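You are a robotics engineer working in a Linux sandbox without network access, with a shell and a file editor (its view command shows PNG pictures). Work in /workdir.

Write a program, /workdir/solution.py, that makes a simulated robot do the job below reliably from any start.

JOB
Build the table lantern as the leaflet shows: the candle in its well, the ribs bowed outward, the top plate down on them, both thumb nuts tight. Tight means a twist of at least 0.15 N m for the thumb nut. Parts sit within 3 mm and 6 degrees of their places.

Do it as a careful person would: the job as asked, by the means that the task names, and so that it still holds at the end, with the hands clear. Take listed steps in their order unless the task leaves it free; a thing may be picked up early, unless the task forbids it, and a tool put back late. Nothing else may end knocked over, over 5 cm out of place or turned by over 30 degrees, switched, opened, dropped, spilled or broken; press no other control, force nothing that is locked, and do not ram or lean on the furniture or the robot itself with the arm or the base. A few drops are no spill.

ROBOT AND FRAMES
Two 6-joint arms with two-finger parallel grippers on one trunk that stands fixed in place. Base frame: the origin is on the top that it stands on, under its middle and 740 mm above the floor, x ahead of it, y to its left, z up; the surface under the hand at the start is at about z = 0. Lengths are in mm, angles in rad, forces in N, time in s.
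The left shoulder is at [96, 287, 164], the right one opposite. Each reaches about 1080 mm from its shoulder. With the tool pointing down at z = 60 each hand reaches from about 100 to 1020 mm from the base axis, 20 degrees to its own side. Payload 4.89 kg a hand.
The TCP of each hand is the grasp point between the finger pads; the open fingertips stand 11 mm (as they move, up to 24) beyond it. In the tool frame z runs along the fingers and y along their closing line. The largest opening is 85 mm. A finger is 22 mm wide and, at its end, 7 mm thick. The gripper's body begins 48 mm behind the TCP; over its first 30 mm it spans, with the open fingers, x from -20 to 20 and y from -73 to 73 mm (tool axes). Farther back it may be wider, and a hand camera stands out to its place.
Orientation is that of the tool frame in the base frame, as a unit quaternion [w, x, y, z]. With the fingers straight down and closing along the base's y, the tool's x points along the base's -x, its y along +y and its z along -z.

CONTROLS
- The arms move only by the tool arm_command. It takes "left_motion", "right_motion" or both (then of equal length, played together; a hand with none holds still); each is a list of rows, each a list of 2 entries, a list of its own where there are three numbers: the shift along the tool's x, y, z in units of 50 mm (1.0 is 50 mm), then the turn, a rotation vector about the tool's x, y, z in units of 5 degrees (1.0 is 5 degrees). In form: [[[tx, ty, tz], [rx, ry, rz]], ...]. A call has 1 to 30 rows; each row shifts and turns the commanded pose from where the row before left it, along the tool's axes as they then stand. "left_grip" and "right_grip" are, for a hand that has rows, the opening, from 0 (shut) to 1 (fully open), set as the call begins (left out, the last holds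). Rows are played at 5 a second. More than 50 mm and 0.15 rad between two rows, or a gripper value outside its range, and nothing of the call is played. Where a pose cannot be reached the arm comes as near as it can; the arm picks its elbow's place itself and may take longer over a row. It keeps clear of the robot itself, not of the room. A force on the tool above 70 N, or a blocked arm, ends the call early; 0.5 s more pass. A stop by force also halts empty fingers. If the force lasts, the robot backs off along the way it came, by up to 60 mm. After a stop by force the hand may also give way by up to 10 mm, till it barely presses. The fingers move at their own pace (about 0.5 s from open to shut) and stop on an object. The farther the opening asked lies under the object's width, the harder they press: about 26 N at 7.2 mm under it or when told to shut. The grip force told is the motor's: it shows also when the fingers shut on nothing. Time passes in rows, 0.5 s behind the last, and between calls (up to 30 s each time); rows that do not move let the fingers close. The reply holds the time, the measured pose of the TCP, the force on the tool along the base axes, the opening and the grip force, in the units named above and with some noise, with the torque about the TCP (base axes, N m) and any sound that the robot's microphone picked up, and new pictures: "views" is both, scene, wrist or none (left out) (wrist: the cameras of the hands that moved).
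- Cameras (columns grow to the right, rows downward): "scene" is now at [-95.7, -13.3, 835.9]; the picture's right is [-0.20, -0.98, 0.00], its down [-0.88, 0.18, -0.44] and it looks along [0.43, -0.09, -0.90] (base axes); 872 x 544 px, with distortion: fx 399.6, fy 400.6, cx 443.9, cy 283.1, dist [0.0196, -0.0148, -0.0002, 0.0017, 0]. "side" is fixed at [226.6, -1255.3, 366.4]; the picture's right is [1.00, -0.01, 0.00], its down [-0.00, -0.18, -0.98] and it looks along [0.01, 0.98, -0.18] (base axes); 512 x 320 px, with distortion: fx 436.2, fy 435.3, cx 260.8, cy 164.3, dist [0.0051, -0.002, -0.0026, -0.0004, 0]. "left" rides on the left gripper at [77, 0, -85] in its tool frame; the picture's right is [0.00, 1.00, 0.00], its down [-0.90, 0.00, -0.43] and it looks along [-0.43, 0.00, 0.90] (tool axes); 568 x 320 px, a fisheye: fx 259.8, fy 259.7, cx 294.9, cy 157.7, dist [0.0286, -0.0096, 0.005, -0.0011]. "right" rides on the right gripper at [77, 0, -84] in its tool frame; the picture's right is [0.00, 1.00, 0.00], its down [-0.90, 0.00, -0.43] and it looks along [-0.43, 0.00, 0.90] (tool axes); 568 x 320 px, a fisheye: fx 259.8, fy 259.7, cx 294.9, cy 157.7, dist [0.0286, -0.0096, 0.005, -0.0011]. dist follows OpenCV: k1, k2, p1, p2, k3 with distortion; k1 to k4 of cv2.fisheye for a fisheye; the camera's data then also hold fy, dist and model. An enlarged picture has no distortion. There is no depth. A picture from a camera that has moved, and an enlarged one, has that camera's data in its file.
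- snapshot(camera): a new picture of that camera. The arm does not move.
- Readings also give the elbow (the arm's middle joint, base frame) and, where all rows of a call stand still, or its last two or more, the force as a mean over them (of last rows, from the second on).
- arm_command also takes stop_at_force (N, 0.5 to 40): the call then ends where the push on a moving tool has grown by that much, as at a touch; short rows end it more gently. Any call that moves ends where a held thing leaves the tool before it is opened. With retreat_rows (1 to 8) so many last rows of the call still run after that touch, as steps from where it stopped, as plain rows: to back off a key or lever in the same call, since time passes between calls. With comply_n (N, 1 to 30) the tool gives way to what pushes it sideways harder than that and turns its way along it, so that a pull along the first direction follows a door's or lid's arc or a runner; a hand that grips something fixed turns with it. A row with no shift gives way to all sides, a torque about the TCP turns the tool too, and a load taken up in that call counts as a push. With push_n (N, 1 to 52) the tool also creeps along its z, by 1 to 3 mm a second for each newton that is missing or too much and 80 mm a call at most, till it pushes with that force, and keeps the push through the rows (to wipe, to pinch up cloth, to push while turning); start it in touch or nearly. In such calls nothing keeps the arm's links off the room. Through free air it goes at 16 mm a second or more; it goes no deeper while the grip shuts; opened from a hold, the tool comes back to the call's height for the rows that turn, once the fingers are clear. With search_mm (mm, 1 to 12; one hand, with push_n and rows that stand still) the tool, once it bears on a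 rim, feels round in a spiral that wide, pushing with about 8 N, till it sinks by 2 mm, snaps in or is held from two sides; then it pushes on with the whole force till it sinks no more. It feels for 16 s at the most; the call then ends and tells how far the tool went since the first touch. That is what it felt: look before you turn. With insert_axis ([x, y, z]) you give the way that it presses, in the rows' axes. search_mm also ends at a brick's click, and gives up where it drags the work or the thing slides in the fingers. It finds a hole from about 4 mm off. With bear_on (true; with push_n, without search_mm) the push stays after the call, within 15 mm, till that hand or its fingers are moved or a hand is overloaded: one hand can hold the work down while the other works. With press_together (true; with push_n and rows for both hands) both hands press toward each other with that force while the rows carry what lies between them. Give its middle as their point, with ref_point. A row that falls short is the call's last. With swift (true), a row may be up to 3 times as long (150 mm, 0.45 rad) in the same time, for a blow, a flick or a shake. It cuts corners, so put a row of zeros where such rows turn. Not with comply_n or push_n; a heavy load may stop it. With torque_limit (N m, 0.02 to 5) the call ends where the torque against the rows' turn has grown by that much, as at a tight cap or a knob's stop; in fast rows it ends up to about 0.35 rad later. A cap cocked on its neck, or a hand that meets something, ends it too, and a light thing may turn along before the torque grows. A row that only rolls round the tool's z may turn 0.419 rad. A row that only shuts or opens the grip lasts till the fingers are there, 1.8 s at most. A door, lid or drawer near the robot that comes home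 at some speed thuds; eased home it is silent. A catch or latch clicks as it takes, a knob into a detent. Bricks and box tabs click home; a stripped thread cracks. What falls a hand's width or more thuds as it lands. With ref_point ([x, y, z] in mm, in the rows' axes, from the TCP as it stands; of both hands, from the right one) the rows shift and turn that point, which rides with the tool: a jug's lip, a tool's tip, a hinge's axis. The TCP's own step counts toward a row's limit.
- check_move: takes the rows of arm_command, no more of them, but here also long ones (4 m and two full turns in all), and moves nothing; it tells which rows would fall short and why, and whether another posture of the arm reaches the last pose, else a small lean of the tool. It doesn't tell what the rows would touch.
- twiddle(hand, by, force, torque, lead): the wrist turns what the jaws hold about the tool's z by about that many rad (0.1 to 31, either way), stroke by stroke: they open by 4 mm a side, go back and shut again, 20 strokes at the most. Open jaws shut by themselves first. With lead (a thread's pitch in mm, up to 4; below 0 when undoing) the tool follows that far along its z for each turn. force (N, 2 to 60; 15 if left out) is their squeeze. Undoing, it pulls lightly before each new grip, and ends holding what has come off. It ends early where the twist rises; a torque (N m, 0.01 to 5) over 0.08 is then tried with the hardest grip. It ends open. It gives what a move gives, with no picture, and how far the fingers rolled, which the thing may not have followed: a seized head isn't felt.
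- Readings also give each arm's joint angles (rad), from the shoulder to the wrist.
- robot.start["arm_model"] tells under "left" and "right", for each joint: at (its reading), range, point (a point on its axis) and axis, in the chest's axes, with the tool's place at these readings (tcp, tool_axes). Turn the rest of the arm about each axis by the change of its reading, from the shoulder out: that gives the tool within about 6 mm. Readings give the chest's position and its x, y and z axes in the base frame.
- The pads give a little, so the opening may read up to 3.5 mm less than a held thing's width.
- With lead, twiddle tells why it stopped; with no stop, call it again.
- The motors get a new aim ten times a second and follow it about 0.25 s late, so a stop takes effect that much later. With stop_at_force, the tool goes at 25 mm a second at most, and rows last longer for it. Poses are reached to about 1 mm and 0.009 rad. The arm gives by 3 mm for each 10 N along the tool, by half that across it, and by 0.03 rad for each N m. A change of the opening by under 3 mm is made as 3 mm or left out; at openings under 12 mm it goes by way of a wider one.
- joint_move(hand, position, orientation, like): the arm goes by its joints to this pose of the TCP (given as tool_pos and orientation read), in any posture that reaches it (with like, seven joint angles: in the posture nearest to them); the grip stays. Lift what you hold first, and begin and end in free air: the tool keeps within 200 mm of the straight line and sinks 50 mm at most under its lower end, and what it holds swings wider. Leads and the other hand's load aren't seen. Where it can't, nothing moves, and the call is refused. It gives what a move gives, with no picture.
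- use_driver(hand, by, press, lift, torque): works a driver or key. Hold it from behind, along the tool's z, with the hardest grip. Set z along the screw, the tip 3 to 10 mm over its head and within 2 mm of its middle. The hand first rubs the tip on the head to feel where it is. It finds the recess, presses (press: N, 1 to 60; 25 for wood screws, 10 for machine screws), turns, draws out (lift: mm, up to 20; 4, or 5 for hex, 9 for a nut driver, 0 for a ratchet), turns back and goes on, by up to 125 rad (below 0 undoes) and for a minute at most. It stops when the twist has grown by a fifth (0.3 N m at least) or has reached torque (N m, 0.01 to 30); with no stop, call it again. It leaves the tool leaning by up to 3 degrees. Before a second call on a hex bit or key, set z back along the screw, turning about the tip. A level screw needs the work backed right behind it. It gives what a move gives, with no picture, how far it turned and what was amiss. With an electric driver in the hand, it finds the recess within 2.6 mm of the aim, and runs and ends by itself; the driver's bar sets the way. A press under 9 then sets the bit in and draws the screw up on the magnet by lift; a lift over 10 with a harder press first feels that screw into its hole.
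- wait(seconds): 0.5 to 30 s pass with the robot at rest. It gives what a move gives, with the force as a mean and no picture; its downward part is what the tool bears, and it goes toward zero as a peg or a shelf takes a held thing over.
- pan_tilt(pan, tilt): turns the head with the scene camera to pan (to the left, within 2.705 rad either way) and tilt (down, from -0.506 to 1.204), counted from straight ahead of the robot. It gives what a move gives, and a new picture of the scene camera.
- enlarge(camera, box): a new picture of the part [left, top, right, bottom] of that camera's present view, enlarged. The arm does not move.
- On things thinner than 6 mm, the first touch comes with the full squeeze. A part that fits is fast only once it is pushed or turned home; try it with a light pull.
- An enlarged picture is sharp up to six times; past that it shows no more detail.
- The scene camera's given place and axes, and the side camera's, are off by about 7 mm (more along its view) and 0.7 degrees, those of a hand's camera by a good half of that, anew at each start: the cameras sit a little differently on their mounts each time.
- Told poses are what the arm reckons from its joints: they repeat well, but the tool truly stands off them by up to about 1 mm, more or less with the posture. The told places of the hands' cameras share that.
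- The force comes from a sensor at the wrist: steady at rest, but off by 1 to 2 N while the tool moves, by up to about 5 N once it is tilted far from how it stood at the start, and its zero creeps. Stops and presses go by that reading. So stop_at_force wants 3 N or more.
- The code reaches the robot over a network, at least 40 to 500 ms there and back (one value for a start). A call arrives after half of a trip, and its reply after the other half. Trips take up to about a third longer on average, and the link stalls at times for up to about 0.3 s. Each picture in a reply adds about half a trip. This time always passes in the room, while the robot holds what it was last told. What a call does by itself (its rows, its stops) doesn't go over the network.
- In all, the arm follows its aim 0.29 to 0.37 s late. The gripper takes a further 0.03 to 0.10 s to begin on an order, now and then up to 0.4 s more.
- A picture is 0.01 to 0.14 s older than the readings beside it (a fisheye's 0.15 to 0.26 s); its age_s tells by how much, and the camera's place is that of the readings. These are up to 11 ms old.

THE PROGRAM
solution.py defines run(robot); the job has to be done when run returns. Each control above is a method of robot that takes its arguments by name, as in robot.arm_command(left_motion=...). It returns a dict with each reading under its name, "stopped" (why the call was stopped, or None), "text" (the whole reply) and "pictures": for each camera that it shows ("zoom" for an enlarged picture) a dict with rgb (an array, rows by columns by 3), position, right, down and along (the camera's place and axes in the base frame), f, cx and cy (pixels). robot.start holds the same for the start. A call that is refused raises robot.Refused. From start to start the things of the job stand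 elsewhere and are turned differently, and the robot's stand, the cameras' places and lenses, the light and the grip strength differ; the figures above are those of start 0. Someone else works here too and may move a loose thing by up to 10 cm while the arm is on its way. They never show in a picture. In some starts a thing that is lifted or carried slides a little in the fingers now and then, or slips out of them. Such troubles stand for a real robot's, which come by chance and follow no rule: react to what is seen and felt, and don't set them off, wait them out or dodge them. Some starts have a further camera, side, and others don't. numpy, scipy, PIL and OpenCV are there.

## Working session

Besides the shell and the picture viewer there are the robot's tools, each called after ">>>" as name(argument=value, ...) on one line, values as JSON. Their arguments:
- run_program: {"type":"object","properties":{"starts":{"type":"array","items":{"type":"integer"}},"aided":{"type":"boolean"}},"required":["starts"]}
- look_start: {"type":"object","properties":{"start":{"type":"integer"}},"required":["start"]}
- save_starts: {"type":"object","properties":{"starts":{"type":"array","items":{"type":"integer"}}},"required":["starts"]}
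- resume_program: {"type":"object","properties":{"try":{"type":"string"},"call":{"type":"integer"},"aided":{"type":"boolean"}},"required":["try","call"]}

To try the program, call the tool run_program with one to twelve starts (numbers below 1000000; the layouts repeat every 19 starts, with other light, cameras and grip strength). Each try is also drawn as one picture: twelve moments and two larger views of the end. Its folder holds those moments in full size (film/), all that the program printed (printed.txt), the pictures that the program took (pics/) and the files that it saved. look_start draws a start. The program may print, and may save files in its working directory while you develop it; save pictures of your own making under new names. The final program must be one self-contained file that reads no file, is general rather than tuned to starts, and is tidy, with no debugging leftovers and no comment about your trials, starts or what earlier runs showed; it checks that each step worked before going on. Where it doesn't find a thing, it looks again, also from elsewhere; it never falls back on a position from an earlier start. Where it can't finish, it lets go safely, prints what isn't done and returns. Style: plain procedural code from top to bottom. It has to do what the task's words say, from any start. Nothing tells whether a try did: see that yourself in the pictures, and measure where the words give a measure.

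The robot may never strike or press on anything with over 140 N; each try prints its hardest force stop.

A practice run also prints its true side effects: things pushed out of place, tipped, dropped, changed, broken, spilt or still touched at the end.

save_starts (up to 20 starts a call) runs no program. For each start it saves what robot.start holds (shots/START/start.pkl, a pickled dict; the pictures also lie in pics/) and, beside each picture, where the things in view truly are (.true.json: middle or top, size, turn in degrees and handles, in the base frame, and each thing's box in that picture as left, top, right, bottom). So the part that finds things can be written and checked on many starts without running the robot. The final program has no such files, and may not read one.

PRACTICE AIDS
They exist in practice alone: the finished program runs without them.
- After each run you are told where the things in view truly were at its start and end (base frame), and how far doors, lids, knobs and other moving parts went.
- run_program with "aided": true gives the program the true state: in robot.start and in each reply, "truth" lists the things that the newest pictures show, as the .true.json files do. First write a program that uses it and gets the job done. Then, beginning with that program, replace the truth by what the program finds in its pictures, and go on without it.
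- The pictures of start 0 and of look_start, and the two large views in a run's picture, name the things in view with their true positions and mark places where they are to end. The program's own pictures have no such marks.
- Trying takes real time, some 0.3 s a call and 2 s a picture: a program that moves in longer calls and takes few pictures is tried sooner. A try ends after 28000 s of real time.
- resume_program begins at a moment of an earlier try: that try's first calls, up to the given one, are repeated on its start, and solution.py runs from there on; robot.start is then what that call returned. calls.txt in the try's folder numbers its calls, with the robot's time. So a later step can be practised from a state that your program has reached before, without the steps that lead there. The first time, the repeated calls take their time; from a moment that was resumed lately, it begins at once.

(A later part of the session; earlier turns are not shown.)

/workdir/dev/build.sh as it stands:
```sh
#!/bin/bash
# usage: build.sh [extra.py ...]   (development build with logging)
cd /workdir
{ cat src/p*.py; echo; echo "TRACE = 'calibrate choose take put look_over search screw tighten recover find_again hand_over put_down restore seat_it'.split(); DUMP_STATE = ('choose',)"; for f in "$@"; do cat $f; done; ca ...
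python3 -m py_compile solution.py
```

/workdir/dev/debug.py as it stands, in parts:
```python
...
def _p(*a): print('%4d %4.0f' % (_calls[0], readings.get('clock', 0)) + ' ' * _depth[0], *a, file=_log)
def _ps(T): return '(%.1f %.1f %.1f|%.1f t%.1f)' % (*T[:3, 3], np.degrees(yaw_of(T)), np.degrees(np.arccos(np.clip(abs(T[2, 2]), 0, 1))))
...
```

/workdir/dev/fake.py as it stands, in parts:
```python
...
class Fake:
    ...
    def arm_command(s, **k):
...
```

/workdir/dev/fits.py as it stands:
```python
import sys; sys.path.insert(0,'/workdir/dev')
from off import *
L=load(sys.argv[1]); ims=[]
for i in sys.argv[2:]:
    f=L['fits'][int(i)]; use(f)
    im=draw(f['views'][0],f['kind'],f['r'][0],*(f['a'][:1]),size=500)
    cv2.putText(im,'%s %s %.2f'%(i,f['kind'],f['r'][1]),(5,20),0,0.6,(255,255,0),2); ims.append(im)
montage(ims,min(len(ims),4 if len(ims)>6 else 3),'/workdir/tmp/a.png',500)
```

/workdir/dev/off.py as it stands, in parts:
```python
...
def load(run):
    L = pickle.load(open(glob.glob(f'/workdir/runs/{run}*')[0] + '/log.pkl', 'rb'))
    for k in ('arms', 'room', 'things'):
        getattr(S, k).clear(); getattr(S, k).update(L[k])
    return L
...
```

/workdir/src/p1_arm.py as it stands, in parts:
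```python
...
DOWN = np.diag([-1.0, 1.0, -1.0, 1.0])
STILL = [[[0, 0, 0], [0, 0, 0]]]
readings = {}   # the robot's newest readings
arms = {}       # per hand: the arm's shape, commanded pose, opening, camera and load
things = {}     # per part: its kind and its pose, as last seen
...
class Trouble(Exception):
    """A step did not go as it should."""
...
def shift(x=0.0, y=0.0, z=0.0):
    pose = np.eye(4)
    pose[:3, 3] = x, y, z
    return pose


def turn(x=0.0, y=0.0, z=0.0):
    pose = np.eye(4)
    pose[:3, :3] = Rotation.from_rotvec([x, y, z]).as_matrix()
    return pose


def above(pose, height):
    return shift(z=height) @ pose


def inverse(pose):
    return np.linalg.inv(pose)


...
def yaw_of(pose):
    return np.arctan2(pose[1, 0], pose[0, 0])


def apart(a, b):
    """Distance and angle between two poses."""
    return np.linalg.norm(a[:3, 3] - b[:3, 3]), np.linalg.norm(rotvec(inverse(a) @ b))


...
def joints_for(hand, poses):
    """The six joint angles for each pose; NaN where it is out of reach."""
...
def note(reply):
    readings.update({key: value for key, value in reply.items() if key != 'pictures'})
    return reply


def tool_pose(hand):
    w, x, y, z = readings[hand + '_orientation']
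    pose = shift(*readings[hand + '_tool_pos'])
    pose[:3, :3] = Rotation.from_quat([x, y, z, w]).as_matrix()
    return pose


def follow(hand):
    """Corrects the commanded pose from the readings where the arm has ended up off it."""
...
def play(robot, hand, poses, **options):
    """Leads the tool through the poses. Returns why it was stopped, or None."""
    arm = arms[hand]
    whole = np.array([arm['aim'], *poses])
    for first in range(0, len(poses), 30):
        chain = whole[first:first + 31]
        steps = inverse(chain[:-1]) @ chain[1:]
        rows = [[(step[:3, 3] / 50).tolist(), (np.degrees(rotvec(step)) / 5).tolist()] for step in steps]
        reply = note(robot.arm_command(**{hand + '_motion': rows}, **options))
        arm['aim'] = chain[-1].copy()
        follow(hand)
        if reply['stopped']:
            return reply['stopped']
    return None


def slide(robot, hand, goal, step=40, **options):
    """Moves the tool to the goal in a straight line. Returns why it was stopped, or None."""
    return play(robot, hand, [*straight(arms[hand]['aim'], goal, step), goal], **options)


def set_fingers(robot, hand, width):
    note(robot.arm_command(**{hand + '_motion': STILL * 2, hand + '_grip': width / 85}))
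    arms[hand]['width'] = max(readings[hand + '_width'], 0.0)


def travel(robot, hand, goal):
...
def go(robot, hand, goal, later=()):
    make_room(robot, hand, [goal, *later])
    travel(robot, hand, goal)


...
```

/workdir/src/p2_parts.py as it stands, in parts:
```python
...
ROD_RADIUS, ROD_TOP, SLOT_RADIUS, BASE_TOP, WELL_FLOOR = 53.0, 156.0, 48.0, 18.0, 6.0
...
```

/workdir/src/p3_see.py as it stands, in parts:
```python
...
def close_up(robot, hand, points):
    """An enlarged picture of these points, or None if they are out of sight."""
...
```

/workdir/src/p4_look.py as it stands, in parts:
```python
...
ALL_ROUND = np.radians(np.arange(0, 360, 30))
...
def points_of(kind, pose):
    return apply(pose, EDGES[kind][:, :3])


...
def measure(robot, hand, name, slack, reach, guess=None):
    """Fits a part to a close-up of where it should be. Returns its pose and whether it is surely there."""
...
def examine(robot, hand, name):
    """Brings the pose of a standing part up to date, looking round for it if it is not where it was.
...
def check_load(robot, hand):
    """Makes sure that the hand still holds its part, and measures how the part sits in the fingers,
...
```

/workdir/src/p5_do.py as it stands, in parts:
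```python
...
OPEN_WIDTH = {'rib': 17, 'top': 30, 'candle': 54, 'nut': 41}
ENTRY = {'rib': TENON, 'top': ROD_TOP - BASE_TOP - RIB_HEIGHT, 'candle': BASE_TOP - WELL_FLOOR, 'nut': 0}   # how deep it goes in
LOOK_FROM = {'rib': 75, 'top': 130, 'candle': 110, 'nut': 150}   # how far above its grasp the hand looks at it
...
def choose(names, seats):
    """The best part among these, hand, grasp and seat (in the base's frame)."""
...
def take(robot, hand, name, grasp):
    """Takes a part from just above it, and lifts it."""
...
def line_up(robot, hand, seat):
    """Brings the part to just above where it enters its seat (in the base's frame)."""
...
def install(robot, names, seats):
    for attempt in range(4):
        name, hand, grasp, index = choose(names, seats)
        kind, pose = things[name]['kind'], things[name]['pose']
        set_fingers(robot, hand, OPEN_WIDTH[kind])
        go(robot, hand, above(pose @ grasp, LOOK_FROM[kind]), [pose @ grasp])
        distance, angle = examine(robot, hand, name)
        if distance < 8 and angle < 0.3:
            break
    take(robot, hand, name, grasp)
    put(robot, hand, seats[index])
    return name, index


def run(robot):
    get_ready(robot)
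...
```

View /workdir/tmp/a.png

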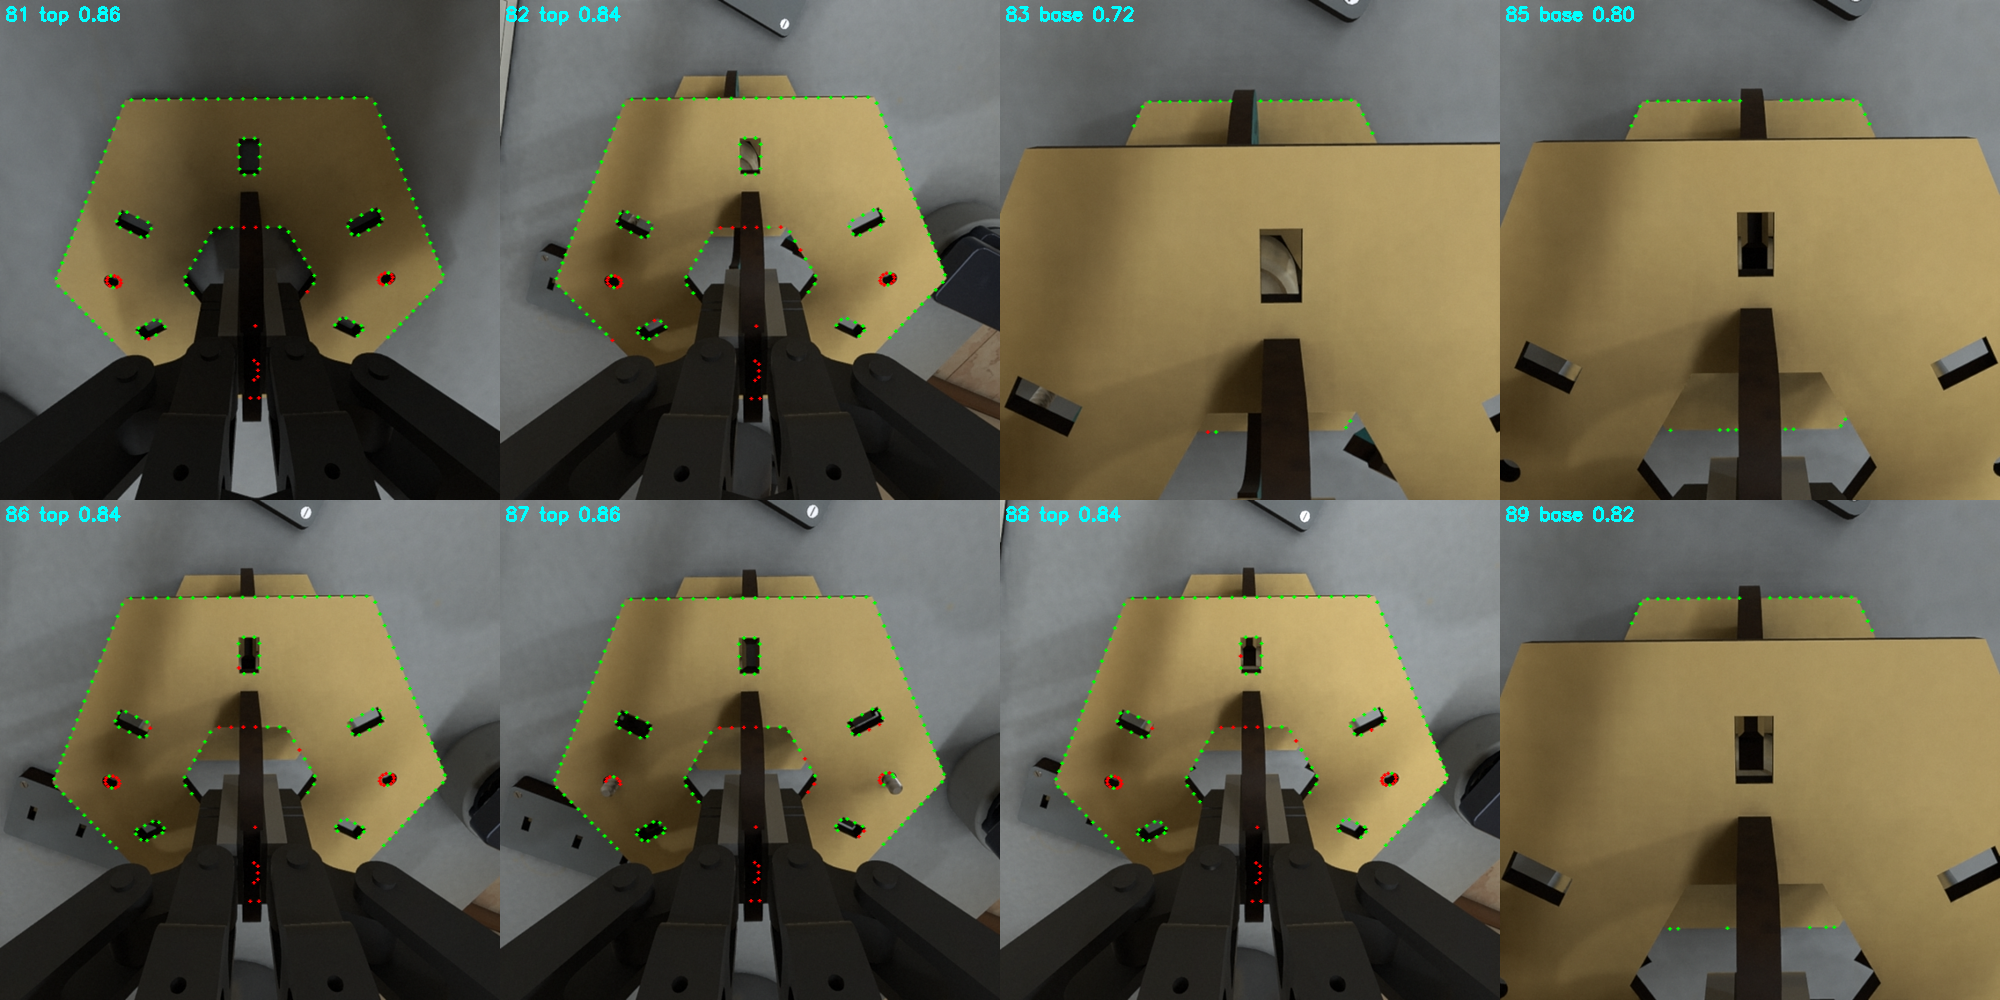

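```bash
cd /workdir; cat > dev/mkstate.py <<'EOF'
# usage: mkstate.py RUN [CALL]  -> dev/state.py with the program's state at that call (default: the end)
import sys, pickle, zlib, base64, glob, numpy as np
L = pickle.load(open(glob.glob(f'/workdir/runs/{sys.argv[1]}*')[0] + '/log.pkl', 'rb'))
print('states at', list(L['states']), 'end', L['calls'])
call = int(sys.argv[2]) if len(sys.argv) > 2 else L['calls']
st = L['states'][call][:3] if call != L['calls'] else (L['arms'], L['things'], L['room'])
for a in st[0].values(): a['lens'] = dict(a['lens'], rgb=np.zeros_like(a['lens']['rgb']))
open('/workdir/dev/state.py', 'w').write(f'''
FIRST_CALL = {call}
def restore(robot):
    import pickle, zlib, base64
    for d, v in zip((arms, things, room), pickle.loads(zlib.decompress(base64.b64decode({base64.b64encode(zlib.compress(pickle.dumps(st)))!r})))): d.update(v)
    note(robot.wait(seconds=0.5))
''')
EOF
python3 dev/mkstate.py 018; tail -3 runs/018_start0/calls.txt | cut -c1-200
cat > dev/x1.py <<'EOF'

ENTRY['nut'] = 12
def say(hand, tag): _p(tag, _ps(tool_pose(hand)), 'F', readings[hand + '_ft_force'], 'T', readings[hand + '_wrist_torque'], 'w', readings[hand + '_width'], 'roll', readings[hand + '_joint angles'][-1], readings.get('stopped'))
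def run(robot):
    restore(robot)
    seats = [shift(ROD_RADIUS, 0, 144) @ turn(z=yaw) for yaw in ALL_ROUND]
    name, hand, grasp, index = choose(['nut 1', 'nut 2'], seats)
    arm = arms[hand]
    pose = things[name]['pose']
    set_fingers(robot, hand, OPEN_WIDTH['nut'])
    go(robot, hand, above(pose @ grasp, LOOK_FROM['nut']), [pose @ grasp])
    examine(robot, hand, name)
    take(robot, hand, name, grasp)
    options = [seat for seat in seats if -3.0 < joints_for(hand, things['base']['pose'] @ seat @ inverse(arm['hold']))[0, 5] * arm['side'] < -2.3]
    seat = options[0]
    goal = above(things['base']['pose'] @ seat, 12) @ inverse(arm['hold'])
    go(robot, hand, above(goal, 45), [goal])
    line_up(robot, hand, seat)
    measure(robot, hand, 'top', [2, 2, 1, 0.01, 0.01, 0.02], 2)
    say(hand, 'before')
    slide(robot, hand, above(arm['aim'], -10), 0.7, stop_at_force=4)
    say(hand, 'touch')
    check_load(robot, hand)
    for k in range(4):
        note(robot.arm_command(**{hand + '_motion': [[[0, 0, 0], [0, 0, 3.0]]] * 5}, push_n=4, torque_limit=0.1))
        say(hand, 'roll')
    arm['aim'] = tool_pose(hand)
    close_up(robot, hand, points_of('nut', tool_pose(hand) @ arm['hold']))
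    for k in range(2):
        note(robot.twiddle(hand=hand, by=6.28, lead=0.8))
        say(hand, 'twiddled')
        arm['aim'] = tool_pose(hand); arm['width'] = readings[hand + '_width']
        measure(robot, hand, name, [1, 1, 3, 0.02, 0.02, 0.2], 2, tool_pose(hand) @ arm['hold'])
EOF
dev/build.sh dev/state.py dev/x1.py
```

```text
states at [39, 66, 91, 116, 140, 166, 192, 216] end 256
254 435.0 s arm_command
255 435.4 s enlarge
256 436.0 s enlarge
```

>>> resume_program(try="018_start0", call=256, aided=true)

```text
start 0: the program ran to its end; ended at 467 s after 12 calls; force stops 0; side effects: none; picture: runs/019_start0/film.png
truly, at the start (base frame, mm): lantern base middle [242.0, 20.0, 78.0], turned -153.0 degrees; electric candle middle [393.0, 296.0, 35.0], turned 33.0 degrees; lantern rib middle [270.0, 226.0, 75.0], turned 90.0 degrees; lantern rib middle [315.0, 226.0, 75.0], turned 90.0 degrees; lantern rib middle [360.0, 226.0, 75.0], turned 90.0 degrees; lantern rib middle [270.0, -127.0, 75.0], turned -90.0 degrees; lantern rib middle [315.0, -127.0, 75.0], turned -90.0 degrees; lantern rib middle [360.0, -127.0, 75.0], turned -90.0 degrees; top plate middle [242.0, -310.0, 24.0], turned 177.0 degrees; thumb nut middle [170.0, 161.0, 8.0], turned -126.0 degrees; thumb nut middle [184.0, 228.0, 8.0], turned -90.0 degrees; leaflet middle [543.0, -7.0, 133.0], turned -87.0 degrees
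truly, at the end (base frame, mm): lantern base middle [242.0, 19.0, 78.0], turned -153.0 degrees; electric candle middle [243.0, 19.0, 41.0], turned 76.0 degrees; lantern rib middle [188.0, 22.0, 75.0], turned 177.0 degrees; lantern rib middle [272.0, 65.0, 75.0], turned 57.0 degrees; lantern rib middle [218.0, 68.0, 75.0], turned 117.0 degrees; lantern rib middle [267.0, -29.0, 75.0], turned -63.0 degrees; lantern rib middle [213.0, -26.0, 75.0], turned -122.0 degrees; lantern rib middle [297.0, 17.0, 75.0], turned -3.0 degrees; top plate middle [243.0, 19.0, 162.0], turned 27.0 degrees; thumb nut middle [170.0, 161.0, 8.0], turned -126.0 degrees; thumb nut middle [183.0, 223.0, 8.0], turned -90.0 degrees; leaflet middle [543.0, -7.0, 133.0], turned -87.0 degrees
<run_path>.Trouble: the nut 1 is not in the fingers
```

```bash
cd /workdir; cut -c1-200 runs/019_start0/log.txt | head -20; python3 dev/fits.py 019 0 1 2 2>&1 | tail -1; python3 dev/fits.py 019 0
```

```text
 256    0 restore 
 257  438 choose [nut 1 nut 2] [12]
 257  438  -> [nut 1 right (0.0 0.0 27.0|-105.0 t0.0) 5]
 261  450 fit#0 nut 0.85 (184.8 227.1 0.0|0.3 t0.0) [ 0.11 -0.82  0.05] [-0.   -0.   -2.59]
 261  450 fit#1 nut 0.60 (184.8 227.2 0.0|12.9 t0.0) [-0.04 -0.8   0.  ] [-0.    0.    0.03]
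 261  450 fit#2 nut 0.85 (184.8 227.1 0.1|28.4 t0.0) [-0.18 -0.81  0.05] [-0.   -0.    5.58]
 261  450 take  right nut 1 (0.0 0.0 27.0|-105.0 t0.0)
 263  456  play right {'stop_at_force': 10} (184.7 227.6 28.4|-104.4 t0.1) short [-0.08  0.47  1.35] F [-0.1, 0.6, 0.0] w 40.8 
 265  457   load#3 nut 0.93 (first 0.93) (184.5 227.4 0.3|0.1 t0.0) [0.03 0.14 0.24] [ 0.01 -0.01 -0.01] 
 266  460  play right {} (184.8 227.7 43.8|-104.4 t0.1) short [0.02 0.57 1.75] F [0.6, 0.5, -0.5] w 0.0 stopped in row 5 (right hand): the held thing left the tool; the commanded pose is now the measu
Traceback (most recent call last):
  File "solution.py", line 1327, in run
    try: _run(_Robot(robot))
  File "solution.py", line 1223, in run
    line_up(robot, hand, seat)
  File "solution.py", line 1141, in line_up
    check_load(robot, hand)
  File "solution.py", line 1296, in check_load
    try: return _check(robot, hand)
  File "solution.py", line 1040, in check_load
```

View /workdir/runs/019_start0/film.png

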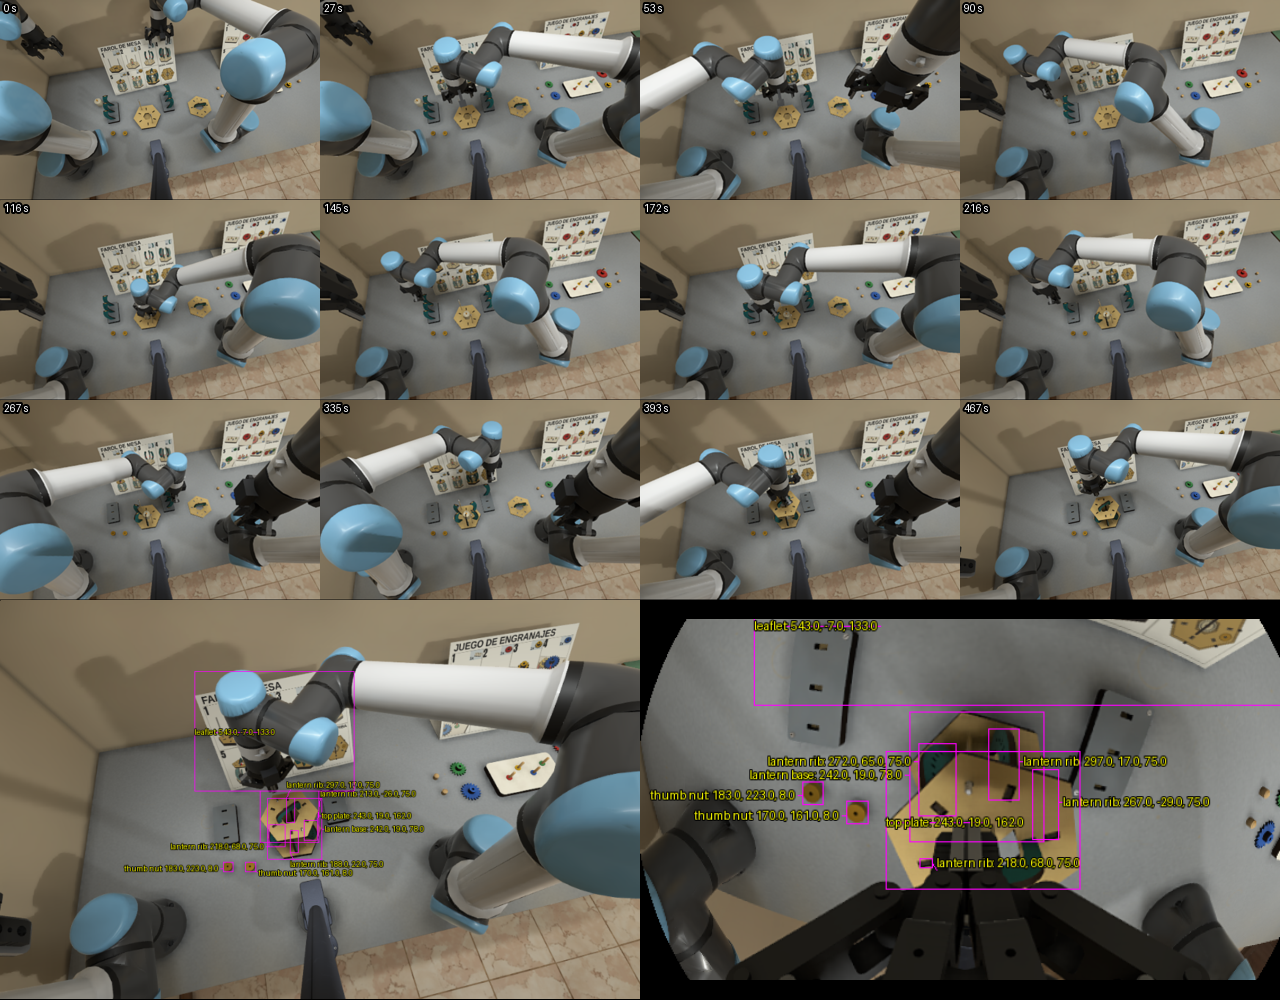

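```bash
cd /workdir; python3 - <<'EOF'
p='src/p1_arm.py'; s=open(p).read()
s=s.replace('''        if reply['stopped']:
            return reply['stopped']
''','''        if arm['load'] and 'left the tool' in (reply['stopped'] or ''):
            raise Trouble(f'the {arm["load"]} has slipped out of the fingers')
        if reply['stopped']:
            return reply['stopped']
''')
open(p,'w').write(s)
p='dev/x1.py'; s=open(p).read()
old=s[s.index("    name, hand, grasp, index = choose"):s.index("    options = [")]
new='''    for attempt in range(4):
        try:
            name, hand, grasp, index = choose(['nut 1', 'nut 2'], seats)
            arm = arms[hand]
            pose = things[name]['pose']
            set_fingers(robot, hand, OPEN_WIDTH['nut'])
            go(robot, hand, above(pose @ grasp, LOOK_FROM['nut']), [pose @ grasp])
            examine(robot, hand, name)
            take(robot, hand, name, grasp)
            break
        except Trouble:
            arm['load'] = None
            slide(robot, hand, above(arm['aim'], 60))
'''
s=s.replace(old,new); open(p,'w').write(s)
EOF
dev/build.sh dev/state.py dev/x1.py
```

```text
(no output)
```

>>> resume_program(try="018_start0", call=256, aided=true)

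```text
start 0: the program ran to its end; ended at 466 s after 13 calls; force stops 0; side effects: none; picture: runs/020_start0/film.png
truly, at the start (base frame, mm): lantern base middle [242.0, 20.0, 78.0], turned -153.0 degrees; electric candle middle [393.0, 296.0, 35.0], turned 33.0 degrees; lantern rib middle [270.0, 226.0, 75.0], turned 90.0 degrees; lantern rib middle [315.0, 226.0, 75.0], turned 90.0 degrees; lantern rib middle [360.0, 226.0, 75.0], turned 90.0 degrees; lantern rib middle [270.0, -127.0, 75.0], turned -90.0 degrees; lantern rib middle [315.0, -127.0, 75.0], turned -90.0 degrees; lantern rib middle [360.0, -127.0, 75.0], turned -90.0 degrees; top plate middle [242.0, -310.0, 24.0], turned 177.0 degrees; thumb nut middle [170.0, 161.0, 8.0], turned -126.0 degrees; thumb nut middle [184.0, 228.0, 8.0], turned -90.0 degrees; leaflet middle [543.0, -7.0, 133.0], turned -87.0 degrees
truly, at the end (base frame, mm): lantern base middle [242.0, 19.0, 78.0], turned -153.0 degrees; electric candle middle [243.0, 19.0, 41.0], turned 76.0 degrees; lantern rib middle [188.0, 22.0, 75.0], turned 177.0 degrees; lantern rib middle [272.0, 65.0, 75.0], turned 57.0 degrees; lantern rib middle [218.0, 68.0, 75.0], turned 117.0 degrees; lantern rib middle [267.0, -29.0, 75.0], turned -63.0 degrees; lantern rib middle [213.0, -26.0, 75.0], turned -122.0 degrees; lantern rib middle [297.0, 17.0, 75.0], turned -3.0 degrees; top plate middle [243.0, 19.0, 162.0], turned 27.0 degrees; thumb nut middle [170.0, 161.0, 8.0], turned -126.0 degrees; thumb nut middle [212.0, 199.0, 8.0], turned -69.0 degrees; leaflet middle [543.0, -7.0, 133.0], turned -87.0 degrees
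<run_path>.Trouble: the nut 1 has slipped out of the fingers
```

```bash
cd /workdir; cut -c1-420 runs/020_start0/log.txt | grep -v "fit#.* nut"| head -50
```

```text
 256    0 restore 
 257  438 choose [nut 1 nut 2] [12]
 257  438  -> [nut 1 right (0.0 0.0 27.0|-105.0 t0.0) 5]
 261  450 take  right nut 1 (0.0 0.0 27.0|-105.0 t0.0)
 264  457  play right {'stop_at_force': 10} (184.1 227.0 27.8|-105.1 t0.3) short [-0.37  0.42  1.59] F [0.1, 0.8, -0.7] w 40.8 
 266  459   load#3 nut 0.91 (first 0.91) (184.1 227.3 0.0|-0.2 t0.1) [-0.01 -0.06 -0.01] [-0.01 -0.03  0.01] 
obot))
  File "solution.py", line 1230, in run
    go(robot, hand, above(goal, 45), [goal])
    travel(robot, hand, goal)
  File "solution.py", line 358, in travel
    stopped = play(robot, hand, [pose for leg in legs for pose in (*leg, leg[-1])])
  File "solution.py", line 1318, in play
    r = _play(robot, hand, poses, **k)
  File "solution.py", line 336, in play
    raise Trouble(f'the {arm["load"]} has slipped out of the fingers')
<run_path>.Trouble: the nut 1 has slipped out of the fingers

 269  466 end; real 24 cpu 2
```

```bash
cd /workdir; python3 - <<'EOF'
p='dev/x1.py'; s=open(p).read()
old=s[s.index("    for attempt in range(4):"):s.index("    measure(robot, hand, 'top'")]
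new='''    for name in ('nut 1', 'nut 2'):
        try:
            name, hand, grasp, index = choose([name], seats)
            grasp = above(grasp, -2)
            arm = arms[hand]
            pose = things[name]['pose']
            set_fingers(robot, hand, OPEN_WIDTH['nut'])
            go(robot, hand, above(pose @ grasp, LOOK_FROM['nut']), [pose @ grasp])
            examine(robot, hand, name)
            take(robot, hand, name, grasp)
            options = [seat for seat in seats if -3.0 < joints_for(hand, things['base']['pose'] @ seat @ inverse(arm['hold']))[0, 5] * arm['side'] < -2.3]
            seat = options[0]
            goal = above(things['base']['pose'] @ seat, 12) @ inverse(arm['hold'])
            go(robot, hand, above(goal, 45), [goal])
            line_up(robot, hand, seat)
            break
        except Trouble:
            arm['load'] = None; del things[name]
            slide(robot, hand, above(arm['aim'], 60))
'''
s=s.replace(old,new); open(p,'w').write(s)
EOF
dev/build.sh dev/state.py dev/x1.py
```

```text
(no output)
```

>>> resume_program(try="018_start0", call=256, aided=true)

```text
start 0: the program ran to its end; ended at 557 s after 31 calls; force stops 0; side effects: none; picture: runs/021_start0/film.png
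truly, at the start (base frame, mm): lantern base middle [242.0, 20.0, 78.0], turned -153.0 degrees; electric candle middle [393.0, 296.0, 35.0], turned 33.0 degrees; lantern rib middle [270.0, 226.0, 75.0], turned 90.0 degrees; lantern rib middle [315.0, 226.0, 75.0], turned 90.0 degrees; lantern rib middle [360.0, 226.0, 75.0], turned 90.0 degrees; lantern rib middle [270.0, -127.0, 75.0], turned -90.0 degrees; lantern rib middle [315.0, -127.0, 75.0], turned -90.0 degrees; lantern rib middle [360.0, -127.0, 75.0], turned -90.0 degrees; top plate middle [242.0, -310.0, 24.0], turned 177.0 degrees; thumb nut middle [170.0, 161.0, 8.0], turned -126.0 degrees; thumb nut middle [184.0, 228.0, 8.0], turned -90.0 degrees; leaflet middle [543.0, -7.0, 133.0], turned -87.0 degrees
truly, at the end (base frame, mm): lantern base middle [240.0, 18.0, 78.0], turned -154.0 degrees; electric candle middle [242.0, 18.0, 41.0], turned 74.0 degrees; lantern rib middle [186.0, 22.0, 75.0], turned 176.0 degrees; lantern rib middle [271.0, 64.0, 75.0], turned 56.0 degrees; lantern rib middle [216.0, 67.0, 75.0], turned 116.0 degrees; lantern rib middle [265.0, -31.0, 75.0], turned -63.0 degrees; lantern rib middle [210.0, -27.0, 75.0], turned -123.0 degrees; lantern rib middle [295.0, 15.0, 75.0], turned -4.0 degrees; top plate middle [240.0, 18.0, 162.0], turned 26.0 degrees; thumb nut middle [170.0, 161.0, 8.0], turned -126.0 degrees; thumb nut middle [289.0, 42.0, 154.0], turned 89.0 degrees; leaflet middle [543.0, -7.0, 133.0], turned -87.0 degrees
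```

```bash
cd /workdir; cut -c1-420 runs/021_start0/log.txt | head -60
```

```text
 256    0 restore 
 257  438 choose [nut 1] [12]
 257  438  -> [nut 1 right (0.0 0.0 27.0|-105.0 t0.0) 5]
 261  450 fit#0 nut 0.83 (184.5 227.3 0.1|0.3 t0.0) [-0.15 -0.66  0.08] [-0.    0.   -2.58]
 261  450 fit#1 nut 0.58 (184.5 227.3 0.0|12.5 t0.0) [-0.25 -0.61  0.02] [-0.    0.   -0.34]
 261  450 fit#2 nut 0.84 (184.5 227.3 0.1|28.3 t0.0) [-0.35 -0.58  0.07] [-0.  -0.   5.4]
 261  450 take  right nut 1 (0.0 0.0 25.0|-105.0 t0.0)
 263  456  play right {'stop_at_force': 10} (184.4 227.8 26.6|-106.6 t0.1) short [-0.13  0.53  1.53] F [-0.2, 0.5, 0.0] w 40.8 
 265  457   load#3 nut 0.91 (first 0.91) (184.1 227.4 0.2|-1.7 t0.1) [-0.01 -0.    0.1 ] [ 0.   -0.    0.04] 
 269  467  load#4 nut 0.91 (first 0.91) (289.4 44.2 200.6|117.2 t0.2) [-0.02 -0.01  0.05] [-0.01 -0.02  0.05] 
 270  467 fit#5 base 0.94 (242.6 18.8 -0.1|27.3 t0.0) [-0.09 -1.17 -0.18] [-0.01  0.01  0.1 ]
 272  470  load#6 nut 0.81 (first 0.81) (289.2 43.7 163.6|117.2 t0.2) [-0.01 -0.01 -0.  ] [-0.   -0.    0.04] 
 273  470 fit#7 base 0.87 (242.3 18.7 -0.0|27.2 t0.1) [-0.29  0.04  0.05] [-0.02  0.   -0.01]
 275  473  load#8 nut 0.80 (first 0.80) (289.2 43.0 157.8|117.2 t0.2) [-0.01 -0.    0.02] [-0.01 -0.    0.03] 
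 276  473 fit#9 top 0.77 (242.4 18.5 137.9|27.2 t0.2) [-0.79 -1.11 -0.41] [ 0.1  -0.06  0.1 ]
 276  473 before (288.8 42.9 184.2|12.3 t0.1) F [0.1, 0.8, -0.8] T [-0.1, 0.01, 0.03] w 25.2 roll -2.506 None
 277  477 play right {'stop_at_force': 4} (289.4 43.3 181.9|12.3 t0.1) short [0.36 0.25 7.58] F [0.7, 1.1, -0.3] w 25.2 stopped in row 7 (right hand): the force on the tool changed by as much as was asked; the commanded pose now lies on the row's line, as far along as t
 277  477 touch (289.4 43.3 181.9|12.3 t0.1) F [0.7, 1.1, -0.3] T [-0.09, -0.04, -0.01] w 25.2 roll -2.506 stopped in row 7 (right hand): the force on the tool changed by as much as was asked; the commanded pose now lies on the row's line, as far along as the tool got
 278  477  load#10 nut 0.69 (first 0.69) (289.8 43.4 155.5|117.3 t0.2) [ 0.    0.01 -0.01] [-0.01 -0.    0.02] 
 279  477 arm_command {'push_n': 4, 'torque_limit': 0.1} right joints allow a turn about the tool's z of: [4.189, -1.745]
 279  481 roll (289.1 43.5 175.1|-62.7 t0.2) F [1.6, 1.2, 1.5] T [-0.13, 0.09, 0.05] w 25.2 roll -1.196 None
 280  481 arm_command {'push_n': 4, 'torque_limit': 0.1} right joints allow a turn about the tool's z of: [2.793, -3.142]
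 280  483 roll (289.0 43.7 174.9|-137.5 t0.2) F [2.3, 0.3, 2.2] T [-0.07, 0.03, 0.04] w 25.2 roll 0.112 None
 281  483 arm_command {'push_n': 4, 'torque_limit': 0.1} right joints allow a turn about the tool's z of: [1.571, -4.363]
 281  485 roll (289.0 43.0 174.7|147.4 t0.3) F [0.1, -0.5, 5.7] T [-0.12, 0.04, 0.02] w 25.2 roll 1.417 None
 282  485 arm_command {'push_n': 4, 'torque_limit': 0.1} right joints allow a turn about the tool's z of: [0.175, -5.76]
 282  487 roll (288.4 42.9 174.5|72.4 t0.0) F [0.2, 0.7, 2.0] T [-0.06, -0.02, 0.04] w 25.2 roll 2.728 None
 284  487 twiddle {'hand': 'right', 'by': 6.28, 'lead': 0.8} fingers rolled: 6.283|strokes: 4
 284  525 twiddled (288.3 42.2 173.6|-107.4 t0.6) F [0.3, 0.8, -0.4] T [-0.12, 0.04, 0.01] w 38.4 roll -0.414 None
 285  525 fit#11 nut 0.79 (288.6 42.3 147.6|-1.5 t0.4) [0.14 0.53 0.4 ] [-0.17  0.33  0.93]
 285  525 fit#12 nut 0.80 (288.5 42.3 147.6|-0.9 t0.4) [0.22 0.5  0.4 ] [-0.14  0.38 -8.51]
 285  525 fit#13 nut 0.79 (288.6 42.3 147.7|28.2 t0.4) [0.31 0.43 0.42] [-0.04  0.33 10.58]
 286  525 twiddle {'hand': 'right', 'by': 6.28, 'lead': 0.8} fingers rolled: 6.283|strokes: 4
 286  556 twiddled (288.6 42.4 172.5|-106.9 t1.3) F [0.5, 0.5, -0.5] T [-0.06, 0.07, 0.0] w 38.4 roll -0.422 None
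 287  556 fit#14 nut 0.81 (289.2 42.2 146.6|-1.7 t1.0) [0.18 0.05 0.43] [-0.16  0.49  0.21]
 287  556 fit#15 nut 0.81 (289.2 42.2 146.6|-1.2 t0.9) [0.19 0.04 0.42] [-0.11  0.53 -9.28]
 287  556 fit#16 nut 0.80 (289.2 42.2 146.6|27.9 t1.0) [ 0.2  -0.03  0.45] [0.03 0.48 9.83]
 287  556 end; real 179 cpu 5
```

```bash
cd /workdir; python3 dev/mkstate.py 021; cat > dev/x2.py <<'EOF'

def say(hand, tag): _p(tag, _ps(tool_pose(hand)), 'F', readings[hand + '_ft_force'], 'T', readings[hand + '_wrist_torque'], 'w', readings[hand + '_width'], 'roll', readings[hand + '_joint angles'][-1], (readings.get('stopped') or '')[:200])
def run(robot):
    restore(robot)
    hand, name = 'right', 'nut 1'
    arm = arms[hand]; arm['load'] = None
    for stroke in range(6):
        roll = readings[hand + '_joint angles'][-1]
        pose, sure = measure(robot, hand, name, [1, 1, 3, 0.01, 0.01, 0.2], 2, tool_pose(hand) @ arm['hold'])
        goal = shift(*pose[:3, 3]) @ shift(z=26) @ turn(z=yaw_of(arm['aim'])) @ DOWN @ turn(z=np.pi)
        goal = goal if apart(goal, arm['aim'])[1] < 1 else goal @ turn(z=np.pi)
        slide(robot, hand, goal)
        back = np.round((-2.7 - roll) / (np.pi / 6)) * np.pi / 6
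        n = int(abs(back) / 0.41) + 1
        play(robot, hand, [goal @ turn(z=back * (k + 1) / n) for k in range(n)])
        set_fingers(robot, hand, 0)
        say(hand, 'gripped')
        note(robot.arm_command(**{hand + '_motion': [[[0, 0, 0], [0, 0, 3.0]]] * 20}, push_n=6, torque_limit=0.08))
        say(hand, 'turned')
        arm['aim'] = tool_pose(hand)
        if readings['stopped']:
            break
        set_fingers(robot, hand, 38)
    if readings[hand + '_joint angles'][-1] > 1:
        set_fingers(robot, hand, 38)
        play(robot, hand, [arm['aim'] @ turn(z=-np.pi * (k + 1) / 8) for k in range(8)])
        set_fingers(robot, hand, 0)
    for k in range(24):
        note(robot.arm_command(**{hand + '_motion': [[[0, 0, 0], [0, 0, 0.5]]] * 2 + STILL * 3}, push_n=20))
        say(hand, 'tighten')
        if 'crack' in readings['text']: _p(readings['text']); break
        if k % 4 == 3:
            arm['aim'] = tool_pose(hand); examine(robot, hand, 'base')
EOF
dev/build.sh dev/state.py dev/x2.py
```

```text
states at [257] end 287
```

>>> resume_program(try="021_start0", call=287, aided=true)

```text
start 0: the program ran to its end; ended at 576 s after 10 calls; force stops 0; side effects: none; picture: runs/022_start0/film.png
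truly, at the start (base frame, mm): lantern base middle [242.0, 20.0, 78.0], turned -153.0 degrees; electric candle middle [393.0, 296.0, 35.0], turned 33.0 degrees; lantern rib middle [270.0, 226.0, 75.0], turned 90.0 degrees; lantern rib middle [315.0, 226.0, 75.0], turned 90.0 degrees; lantern rib middle [360.0, 226.0, 75.0], turned 90.0 degrees; lantern rib middle [270.0, -127.0, 75.0], turned -90.0 degrees; lantern rib middle [315.0, -127.0, 75.0], turned -90.0 degrees; lantern rib middle [360.0, -127.0, 75.0], turned -90.0 degrees; top plate middle [242.0, -310.0, 24.0], turned 177.0 degrees; thumb nut middle [170.0, 161.0, 8.0], turned -126.0 degrees; thumb nut middle [184.0, 228.0, 8.0], turned -90.0 degrees; leaflet middle [543.0, -7.0, 133.0], turned -87.0 degrees
truly, at the end (base frame, mm): lantern base middle [241.0, 19.0, 78.0], turned -154.0 degrees; electric candle middle [242.0, 19.0, 41.0], turned 74.0 degrees; lantern rib middle [186.0, 23.0, 75.0], turned 176.0 degrees; lantern rib middle [271.0, 64.0, 75.0], turned 56.0 degrees; lantern rib middle [217.0, 68.0, 75.0], turned 115.0 degrees; lantern rib middle [265.0, -30.0, 75.0], turned -64.0 degrees; lantern rib middle [210.0, -26.0, 75.0], turned -124.0 degrees; lantern rib middle [295.0, 15.0, 75.0], turned -4.0 degrees; top plate middle [241.0, 19.0, 162.0], turned 26.0 degrees; thumb nut middle [170.0, 161.0, 8.0], turned -126.0 degrees; thumb nut middle [289.0, 43.0, 153.0], turned 149.0 degrees; leaflet middle [543.0, -7.0, 133.0], turned -87.0 degrees
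Refused: row 1 steps farther than a row can; nothing moved
```

```bash
cd /workdir; cut -c1-330 runs/022_start0/log.txt | grep -v "arm_command" | awk '!/nut/ || (++n%3==1)' | head -70
```

```text
 287    0 restore 
 289  558 fit#0 nut 0.84 (289.2 42.0 146.7|-1.7 t1.3) [0.25 0.06 0.43] [-0.05  0.14  0.16]
 292  564 gripped (289.6 42.1 172.4|13.0 t0.3) F [0.4, 0.1, -0.8] T [-0.01, 0.05, -0.01] w 25.2 roll -2.52 
 293  571 turned (289.7 42.7 171.6|73.2 t0.1) F [-0.4, 1.0, 5.9] T [0.12, -0.01, 0.05] w 25.2 roll 2.714 
 295  573 fit#3 nut 0.80 (289.6 42.2 146.2|178.7 t0.1) [0.22 0.88 0.94] [-0.07  0.04  0.68]
])
  File "solution.py", line 1312, in play
    r = _play(robot, hand, poses, **k)
  File "solution.py", line 332, in play
  File "solution.py", line 1319, in f
    try: r = getattr(s.robot, n)(**k)
    return self._answer()
Refused: row 1 steps farther than a row can; nothing moved

 297  576 end; real 37 cpu 1
```

```bash
cd /workdir; python3 - <<'EOF'
p='src/p1_arm.py'; s=open(p).read()
s=s.replace('''def set_fingers(''','''def roll(robot, hand, angle, step=0.4, **options):
    """Turns the tool about its own axis, clockwise as seen from behind. Returns why it was stopped, or None."""
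    count = int(np.ceil(abs(angle) / step))
    rows = [[[0, 0, 0], [0, 0, np.degrees(angle / count) / 5]]] * count
    reply = note(robot.arm_command(**{hand + '_motion': rows + STILL}, **options))
    arms[hand]['aim'] = arms[hand]['aim'] @ turn(z=angle)
    follow(hand)
    return reply['stopped']


def set_fingers(''')
open(p,'w').write(s)
p='dev/x2.py'; s=open(p).read()
s=s.replace("        roll = readings","        now = readings").replace("(-2.7 - roll)","(-2.7 - now)")
s=s.replace("        play(robot, hand, [goal @ turn(z=back * (k + 1) / n) for k in range(n)])\n","        roll(robot, hand, back)\n")
s=s.replace("        note(robot.arm_command(**{hand + '_motion': [[[0, 0, 0], [0, 0, 3.0]]] * 20}, push_n=6, torque_limit=0.08))\n","        roll(robot, hand, np.radians(300), 0.25, push_n=6, torque_limit=0.1)\n")
s=s.replace("        arm['aim'] = tool_pose(hand)\n        if readings","        if readings")
s=s.replace("        play(robot, hand, [arm['aim'] @ turn(z=-np.pi * (k + 1) / 8) for k in range(8)])\n","        roll(robot, hand, -np.pi)\n")
open(p,'w').write(s)
EOF
dev/build.sh dev/state.py dev/x2.py
```

```text
(no output)
```

>>> resume_program(try="021_start0", call=287, aided=true)

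```text
start 0: the program ran to its end; ended at 615 s after 25 calls; force stops 0; side effects: ln top is still touched; ln nut1 is still touched; picture: runs/023_start0/film.png
truly, at the start (base frame, mm): lantern base middle [242.0, 20.0, 78.0], turned -153.0 degrees; electric candle middle [393.0, 296.0, 35.0], turned 33.0 degrees; lantern rib middle [270.0, 226.0, 75.0], turned 90.0 degrees; lantern rib middle [315.0, 226.0, 75.0], turned 90.0 degrees; lantern rib middle [360.0, 226.0, 75.0], turned 90.0 degrees; lantern rib middle [270.0, -127.0, 75.0], turned -90.0 degrees; lantern rib middle [315.0, -127.0, 75.0], turned -90.0 degrees; lantern rib middle [360.0, -127.0, 75.0], turned -90.0 degrees; top plate middle [242.0, -310.0, 24.0], turned 177.0 degrees; thumb nut middle [170.0, 161.0, 8.0], turned -126.0 degrees; thumb nut middle [184.0, 228.0, 8.0], turned -90.0 degrees; leaflet middle [543.0, -7.0, 133.0], turned -87.0 degrees
truly, at the end (base frame, mm): lantern base middle [241.0, 20.0, 78.0], turned -154.0 degrees; electric candle middle [242.0, 19.0, 41.0], turned 74.0 degrees; lantern rib middle [186.0, 23.0, 75.0], turned 176.0 degrees; lantern rib middle [271.0, 65.0, 75.0], turned 57.0 degrees; lantern rib middle [217.0, 69.0, 75.0], turned 116.0 degrees; lantern rib middle [264.0, -29.0, 75.0], turned -63.0 degrees; lantern rib middle [210.0, -25.0, 75.0], turned -124.0 degrees; lantern rib middle [295.0, 16.0, 75.0], turned -4.0 degrees; top plate middle [240.0, 20.0, 162.0], turned 26.0 degrees; thumb nut middle [170.0, 161.0, 8.0], turned -126.0 degrees; thumb nut middle [289.0, 43.0, 152.0], turned -8.0 degrees; leaflet middle [543.0, -7.0, 133.0], turned -87.0 degrees
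<run_path>.Trouble: the base is not where it was
```

```bash
cd /workdir; cut -c1-330 runs/023_start0/log.txt | grep -v "arm_command" | awk '!/nut/ || (++n%3==1)' | head -70
```

```text
 287    0 restore 
 289  558 fit#0 nut 0.83 (289.0 42.1 146.7|-1.8 t1.2) [0.28 0.08 0.45] [-0.04  0.13  0.06]
 292  565 gripped (288.6 42.3 172.8|12.9 t0.3) F [1.0, 1.0, -0.5] T [-0.05, 0.11, -0.01] w 25.2 roll -2.517 
 293  572 turned (288.8 42.0 172.0|73.0 t0.3) F [-0.6, -0.6, 4.3] T [-0.09, 0.05, 0.03] w 25.2 roll 2.717 
 295  574 fit#3 nut 0.80 (288.9 42.0 146.3|178.7 t0.3) [0.04 0.26 0.63] [-0.03  0.05  0.8 ]
 298  582 gripped (288.9 41.8 168.8|13.1 t0.3) F [0.7, -0.4, -0.6] T [0.06, 0.02, 0.01] w 24.9 roll -2.524 
 299  590 turned (288.7 42.0 167.8|72.9 t0.1) F [-0.5, -1.1, 7.3] T [-0.07, 0.14, 0.03] w 24.9 roll 2.717 
 301  592 fit#6 nut 0.79 (288.8 42.1 145.3|178.4 t0.2) [0.06 0.23 3.88] [-0.02  0.04  0.45]
 304  600 gripped (288.7 42.2 167.8|13.1 t0.3) F [0.8, 0.1, 0.1] T [0.0, 0.07, 0.0] w 24.9 roll -2.522 
 305  604 turned (288.8 42.3 167.5|175.6 t0.3) F [-0.2, 0.3, 0.4] T [0.05, 0.05, -0.04] w 24.9 roll 0.923 stopped in row 16 (right hand): the torque grew by the amount asked; the commanded pose is now the measured one
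 306  607 tighten (289.1 42.5 167.4|171.7 t0.3) F [-2.8, -3.3, 19.3] T [-0.17, 0.14, 0.09] w 24.9 roll 0.993 
 307  609 tighten (289.1 42.5 167.4|166.8 t0.1) F [-2.6, -0.7, 19.1] T [-0.11, 0.1, 0.1] w 24.9 roll 1.079 
 308  611 tighten (289.1 42.6 167.4|161.7 t0.1) F [-2.6, -0.2, 18.2] T [-0.15, 0.1, 0.12] w 24.9 roll 1.169 
 309  613 tighten (289.3 42.7 167.4|156.8 t0.2) F [-2.9, -3.8, 21.7] T [-0.16, 0.18, 0.15] w 24.9 roll 1.255 
 310  613 fit#9 base 0.20 (240.4 18.4 -0.0|26.2 t0.1) [-1.85  0.66  0.  ] [ 0.    0.   -0.99]
 311  613 spot#0 base 1
 311  613   cand 0.45+0.24=0.69 (264.0 37.0 0.0|26.1 t0.0) 
 311  613   cand 0.45+0.23=0.68 (187.7 -76.9 0.0|26.2 t0.0) 
 312  613 fit#10 base 0.07 (264.7 37.6 -0.0|26.5 t0.0) [ 0.94  0.22 -0.  ] [0.  0.  0.4]
Traceback (most recent call last):
  File "solution.py", line 1338, in run
    try: _run(_Robot(robot))
  File "solution.py", line 1249, in run
    arm['aim'] = tool_pose(hand); examine(robot, hand, 'base')
  File "solution.py", line 1040, in examine
    raise Trouble(f'the {name} is not where it was')
<run_path>.Trouble: the base is not where it was

 312  613 end; real 133 cpu 1
```

```bash
cd /workdir; python3 - <<'EOF'
p='src/p1_arm.py'; s=open(p).read()
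s=s.replace('''    arms[hand]['width'] = max(readings[hand + '_width'], 0.0)
''','''    arms[hand]['width'] = max(readings[hand + '_width'], 0.0)
    follow(hand)
''')
open(p,'w').write(s)
p='dev/x2.py'; s=open(p).read()
s=s.replace("arm['aim'] = tool_pose(hand); examine(robot, hand, 'base')","arm['aim'] = tool_pose(hand); measure(robot, hand, 'top', [3, 3, 0.5, 0.003, 0.003, 0.1], 4)")
s=s.replace("for k in range(24)","for k in range(28)").replace("[0, 0, 0.5]]] * 2","[0, 0, 1.0]]] * 2").replace("shift(z=26)","shift(z=27)")
open(p,'w').write(s)
EOF
dev/build.sh dev/state.py dev/x2.py
```

```text
(no output)
```

>>> resume_program(try="021_start0", call=287, aided=true)

```text
start 0: the program ran to its end; ended at 687 s after 62 calls; force stops 0; side effects: ln top is still touched; ln nut1 is still touched; picture: runs/024_start0/film.png
truly, at the start (base frame, mm): lantern base middle [242.0, 20.0, 78.0], turned -153.0 degrees; electric candle middle [393.0, 296.0, 35.0], turned 33.0 degrees; lantern rib middle [270.0, 226.0, 75.0], turned 90.0 degrees; lantern rib middle [315.0, 226.0, 75.0], turned 90.0 degrees; lantern rib middle [360.0, 226.0, 75.0], turned 90.0 degrees; lantern rib middle [270.0, -127.0, 75.0], turned -90.0 degrees; lantern rib middle [315.0, -127.0, 75.0], turned -90.0 degrees; lantern rib middle [360.0, -127.0, 75.0], turned -90.0 degrees; top plate middle [242.0, -310.0, 24.0], turned 177.0 degrees; thumb nut middle [170.0, 161.0, 8.0], turned -126.0 degrees; thumb nut middle [184.0, 228.0, 8.0], turned -90.0 degrees; leaflet middle [543.0, -7.0, 133.0], turned -87.0 degrees
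truly, at the end (base frame, mm): lantern base middle [241.0, 41.0, 78.0], turned -171.0 degrees; electric candle middle [242.0, 40.0, 41.0], turned 57.0 degrees; lantern rib middle [190.0, 61.0, 75.0], turned 159.0 degrees; lantern rib middle [283.0, 75.0, 75.0], turned 39.0 degrees; lantern rib middle [232.0, 95.0, 75.0], turned 98.0 degrees; lantern rib middle [248.0, -13.0, 75.0], turned -81.0 degrees; lantern rib middle [198.0, 7.0, 75.0], turned -141.0 degrees; lantern rib middle [291.0, 21.0, 75.0], turned -21.0 degrees; top plate middle [240.0, 41.0, 162.0], turned 9.0 degrees; thumb nut middle [170.0, 161.0, 8.0], turned -126.0 degrees; thumb nut middle [294.0, 49.0, 151.0], turned -79.0 degrees; leaflet middle [543.0, -7.0, 133.0], turned -87.0 degrees
```

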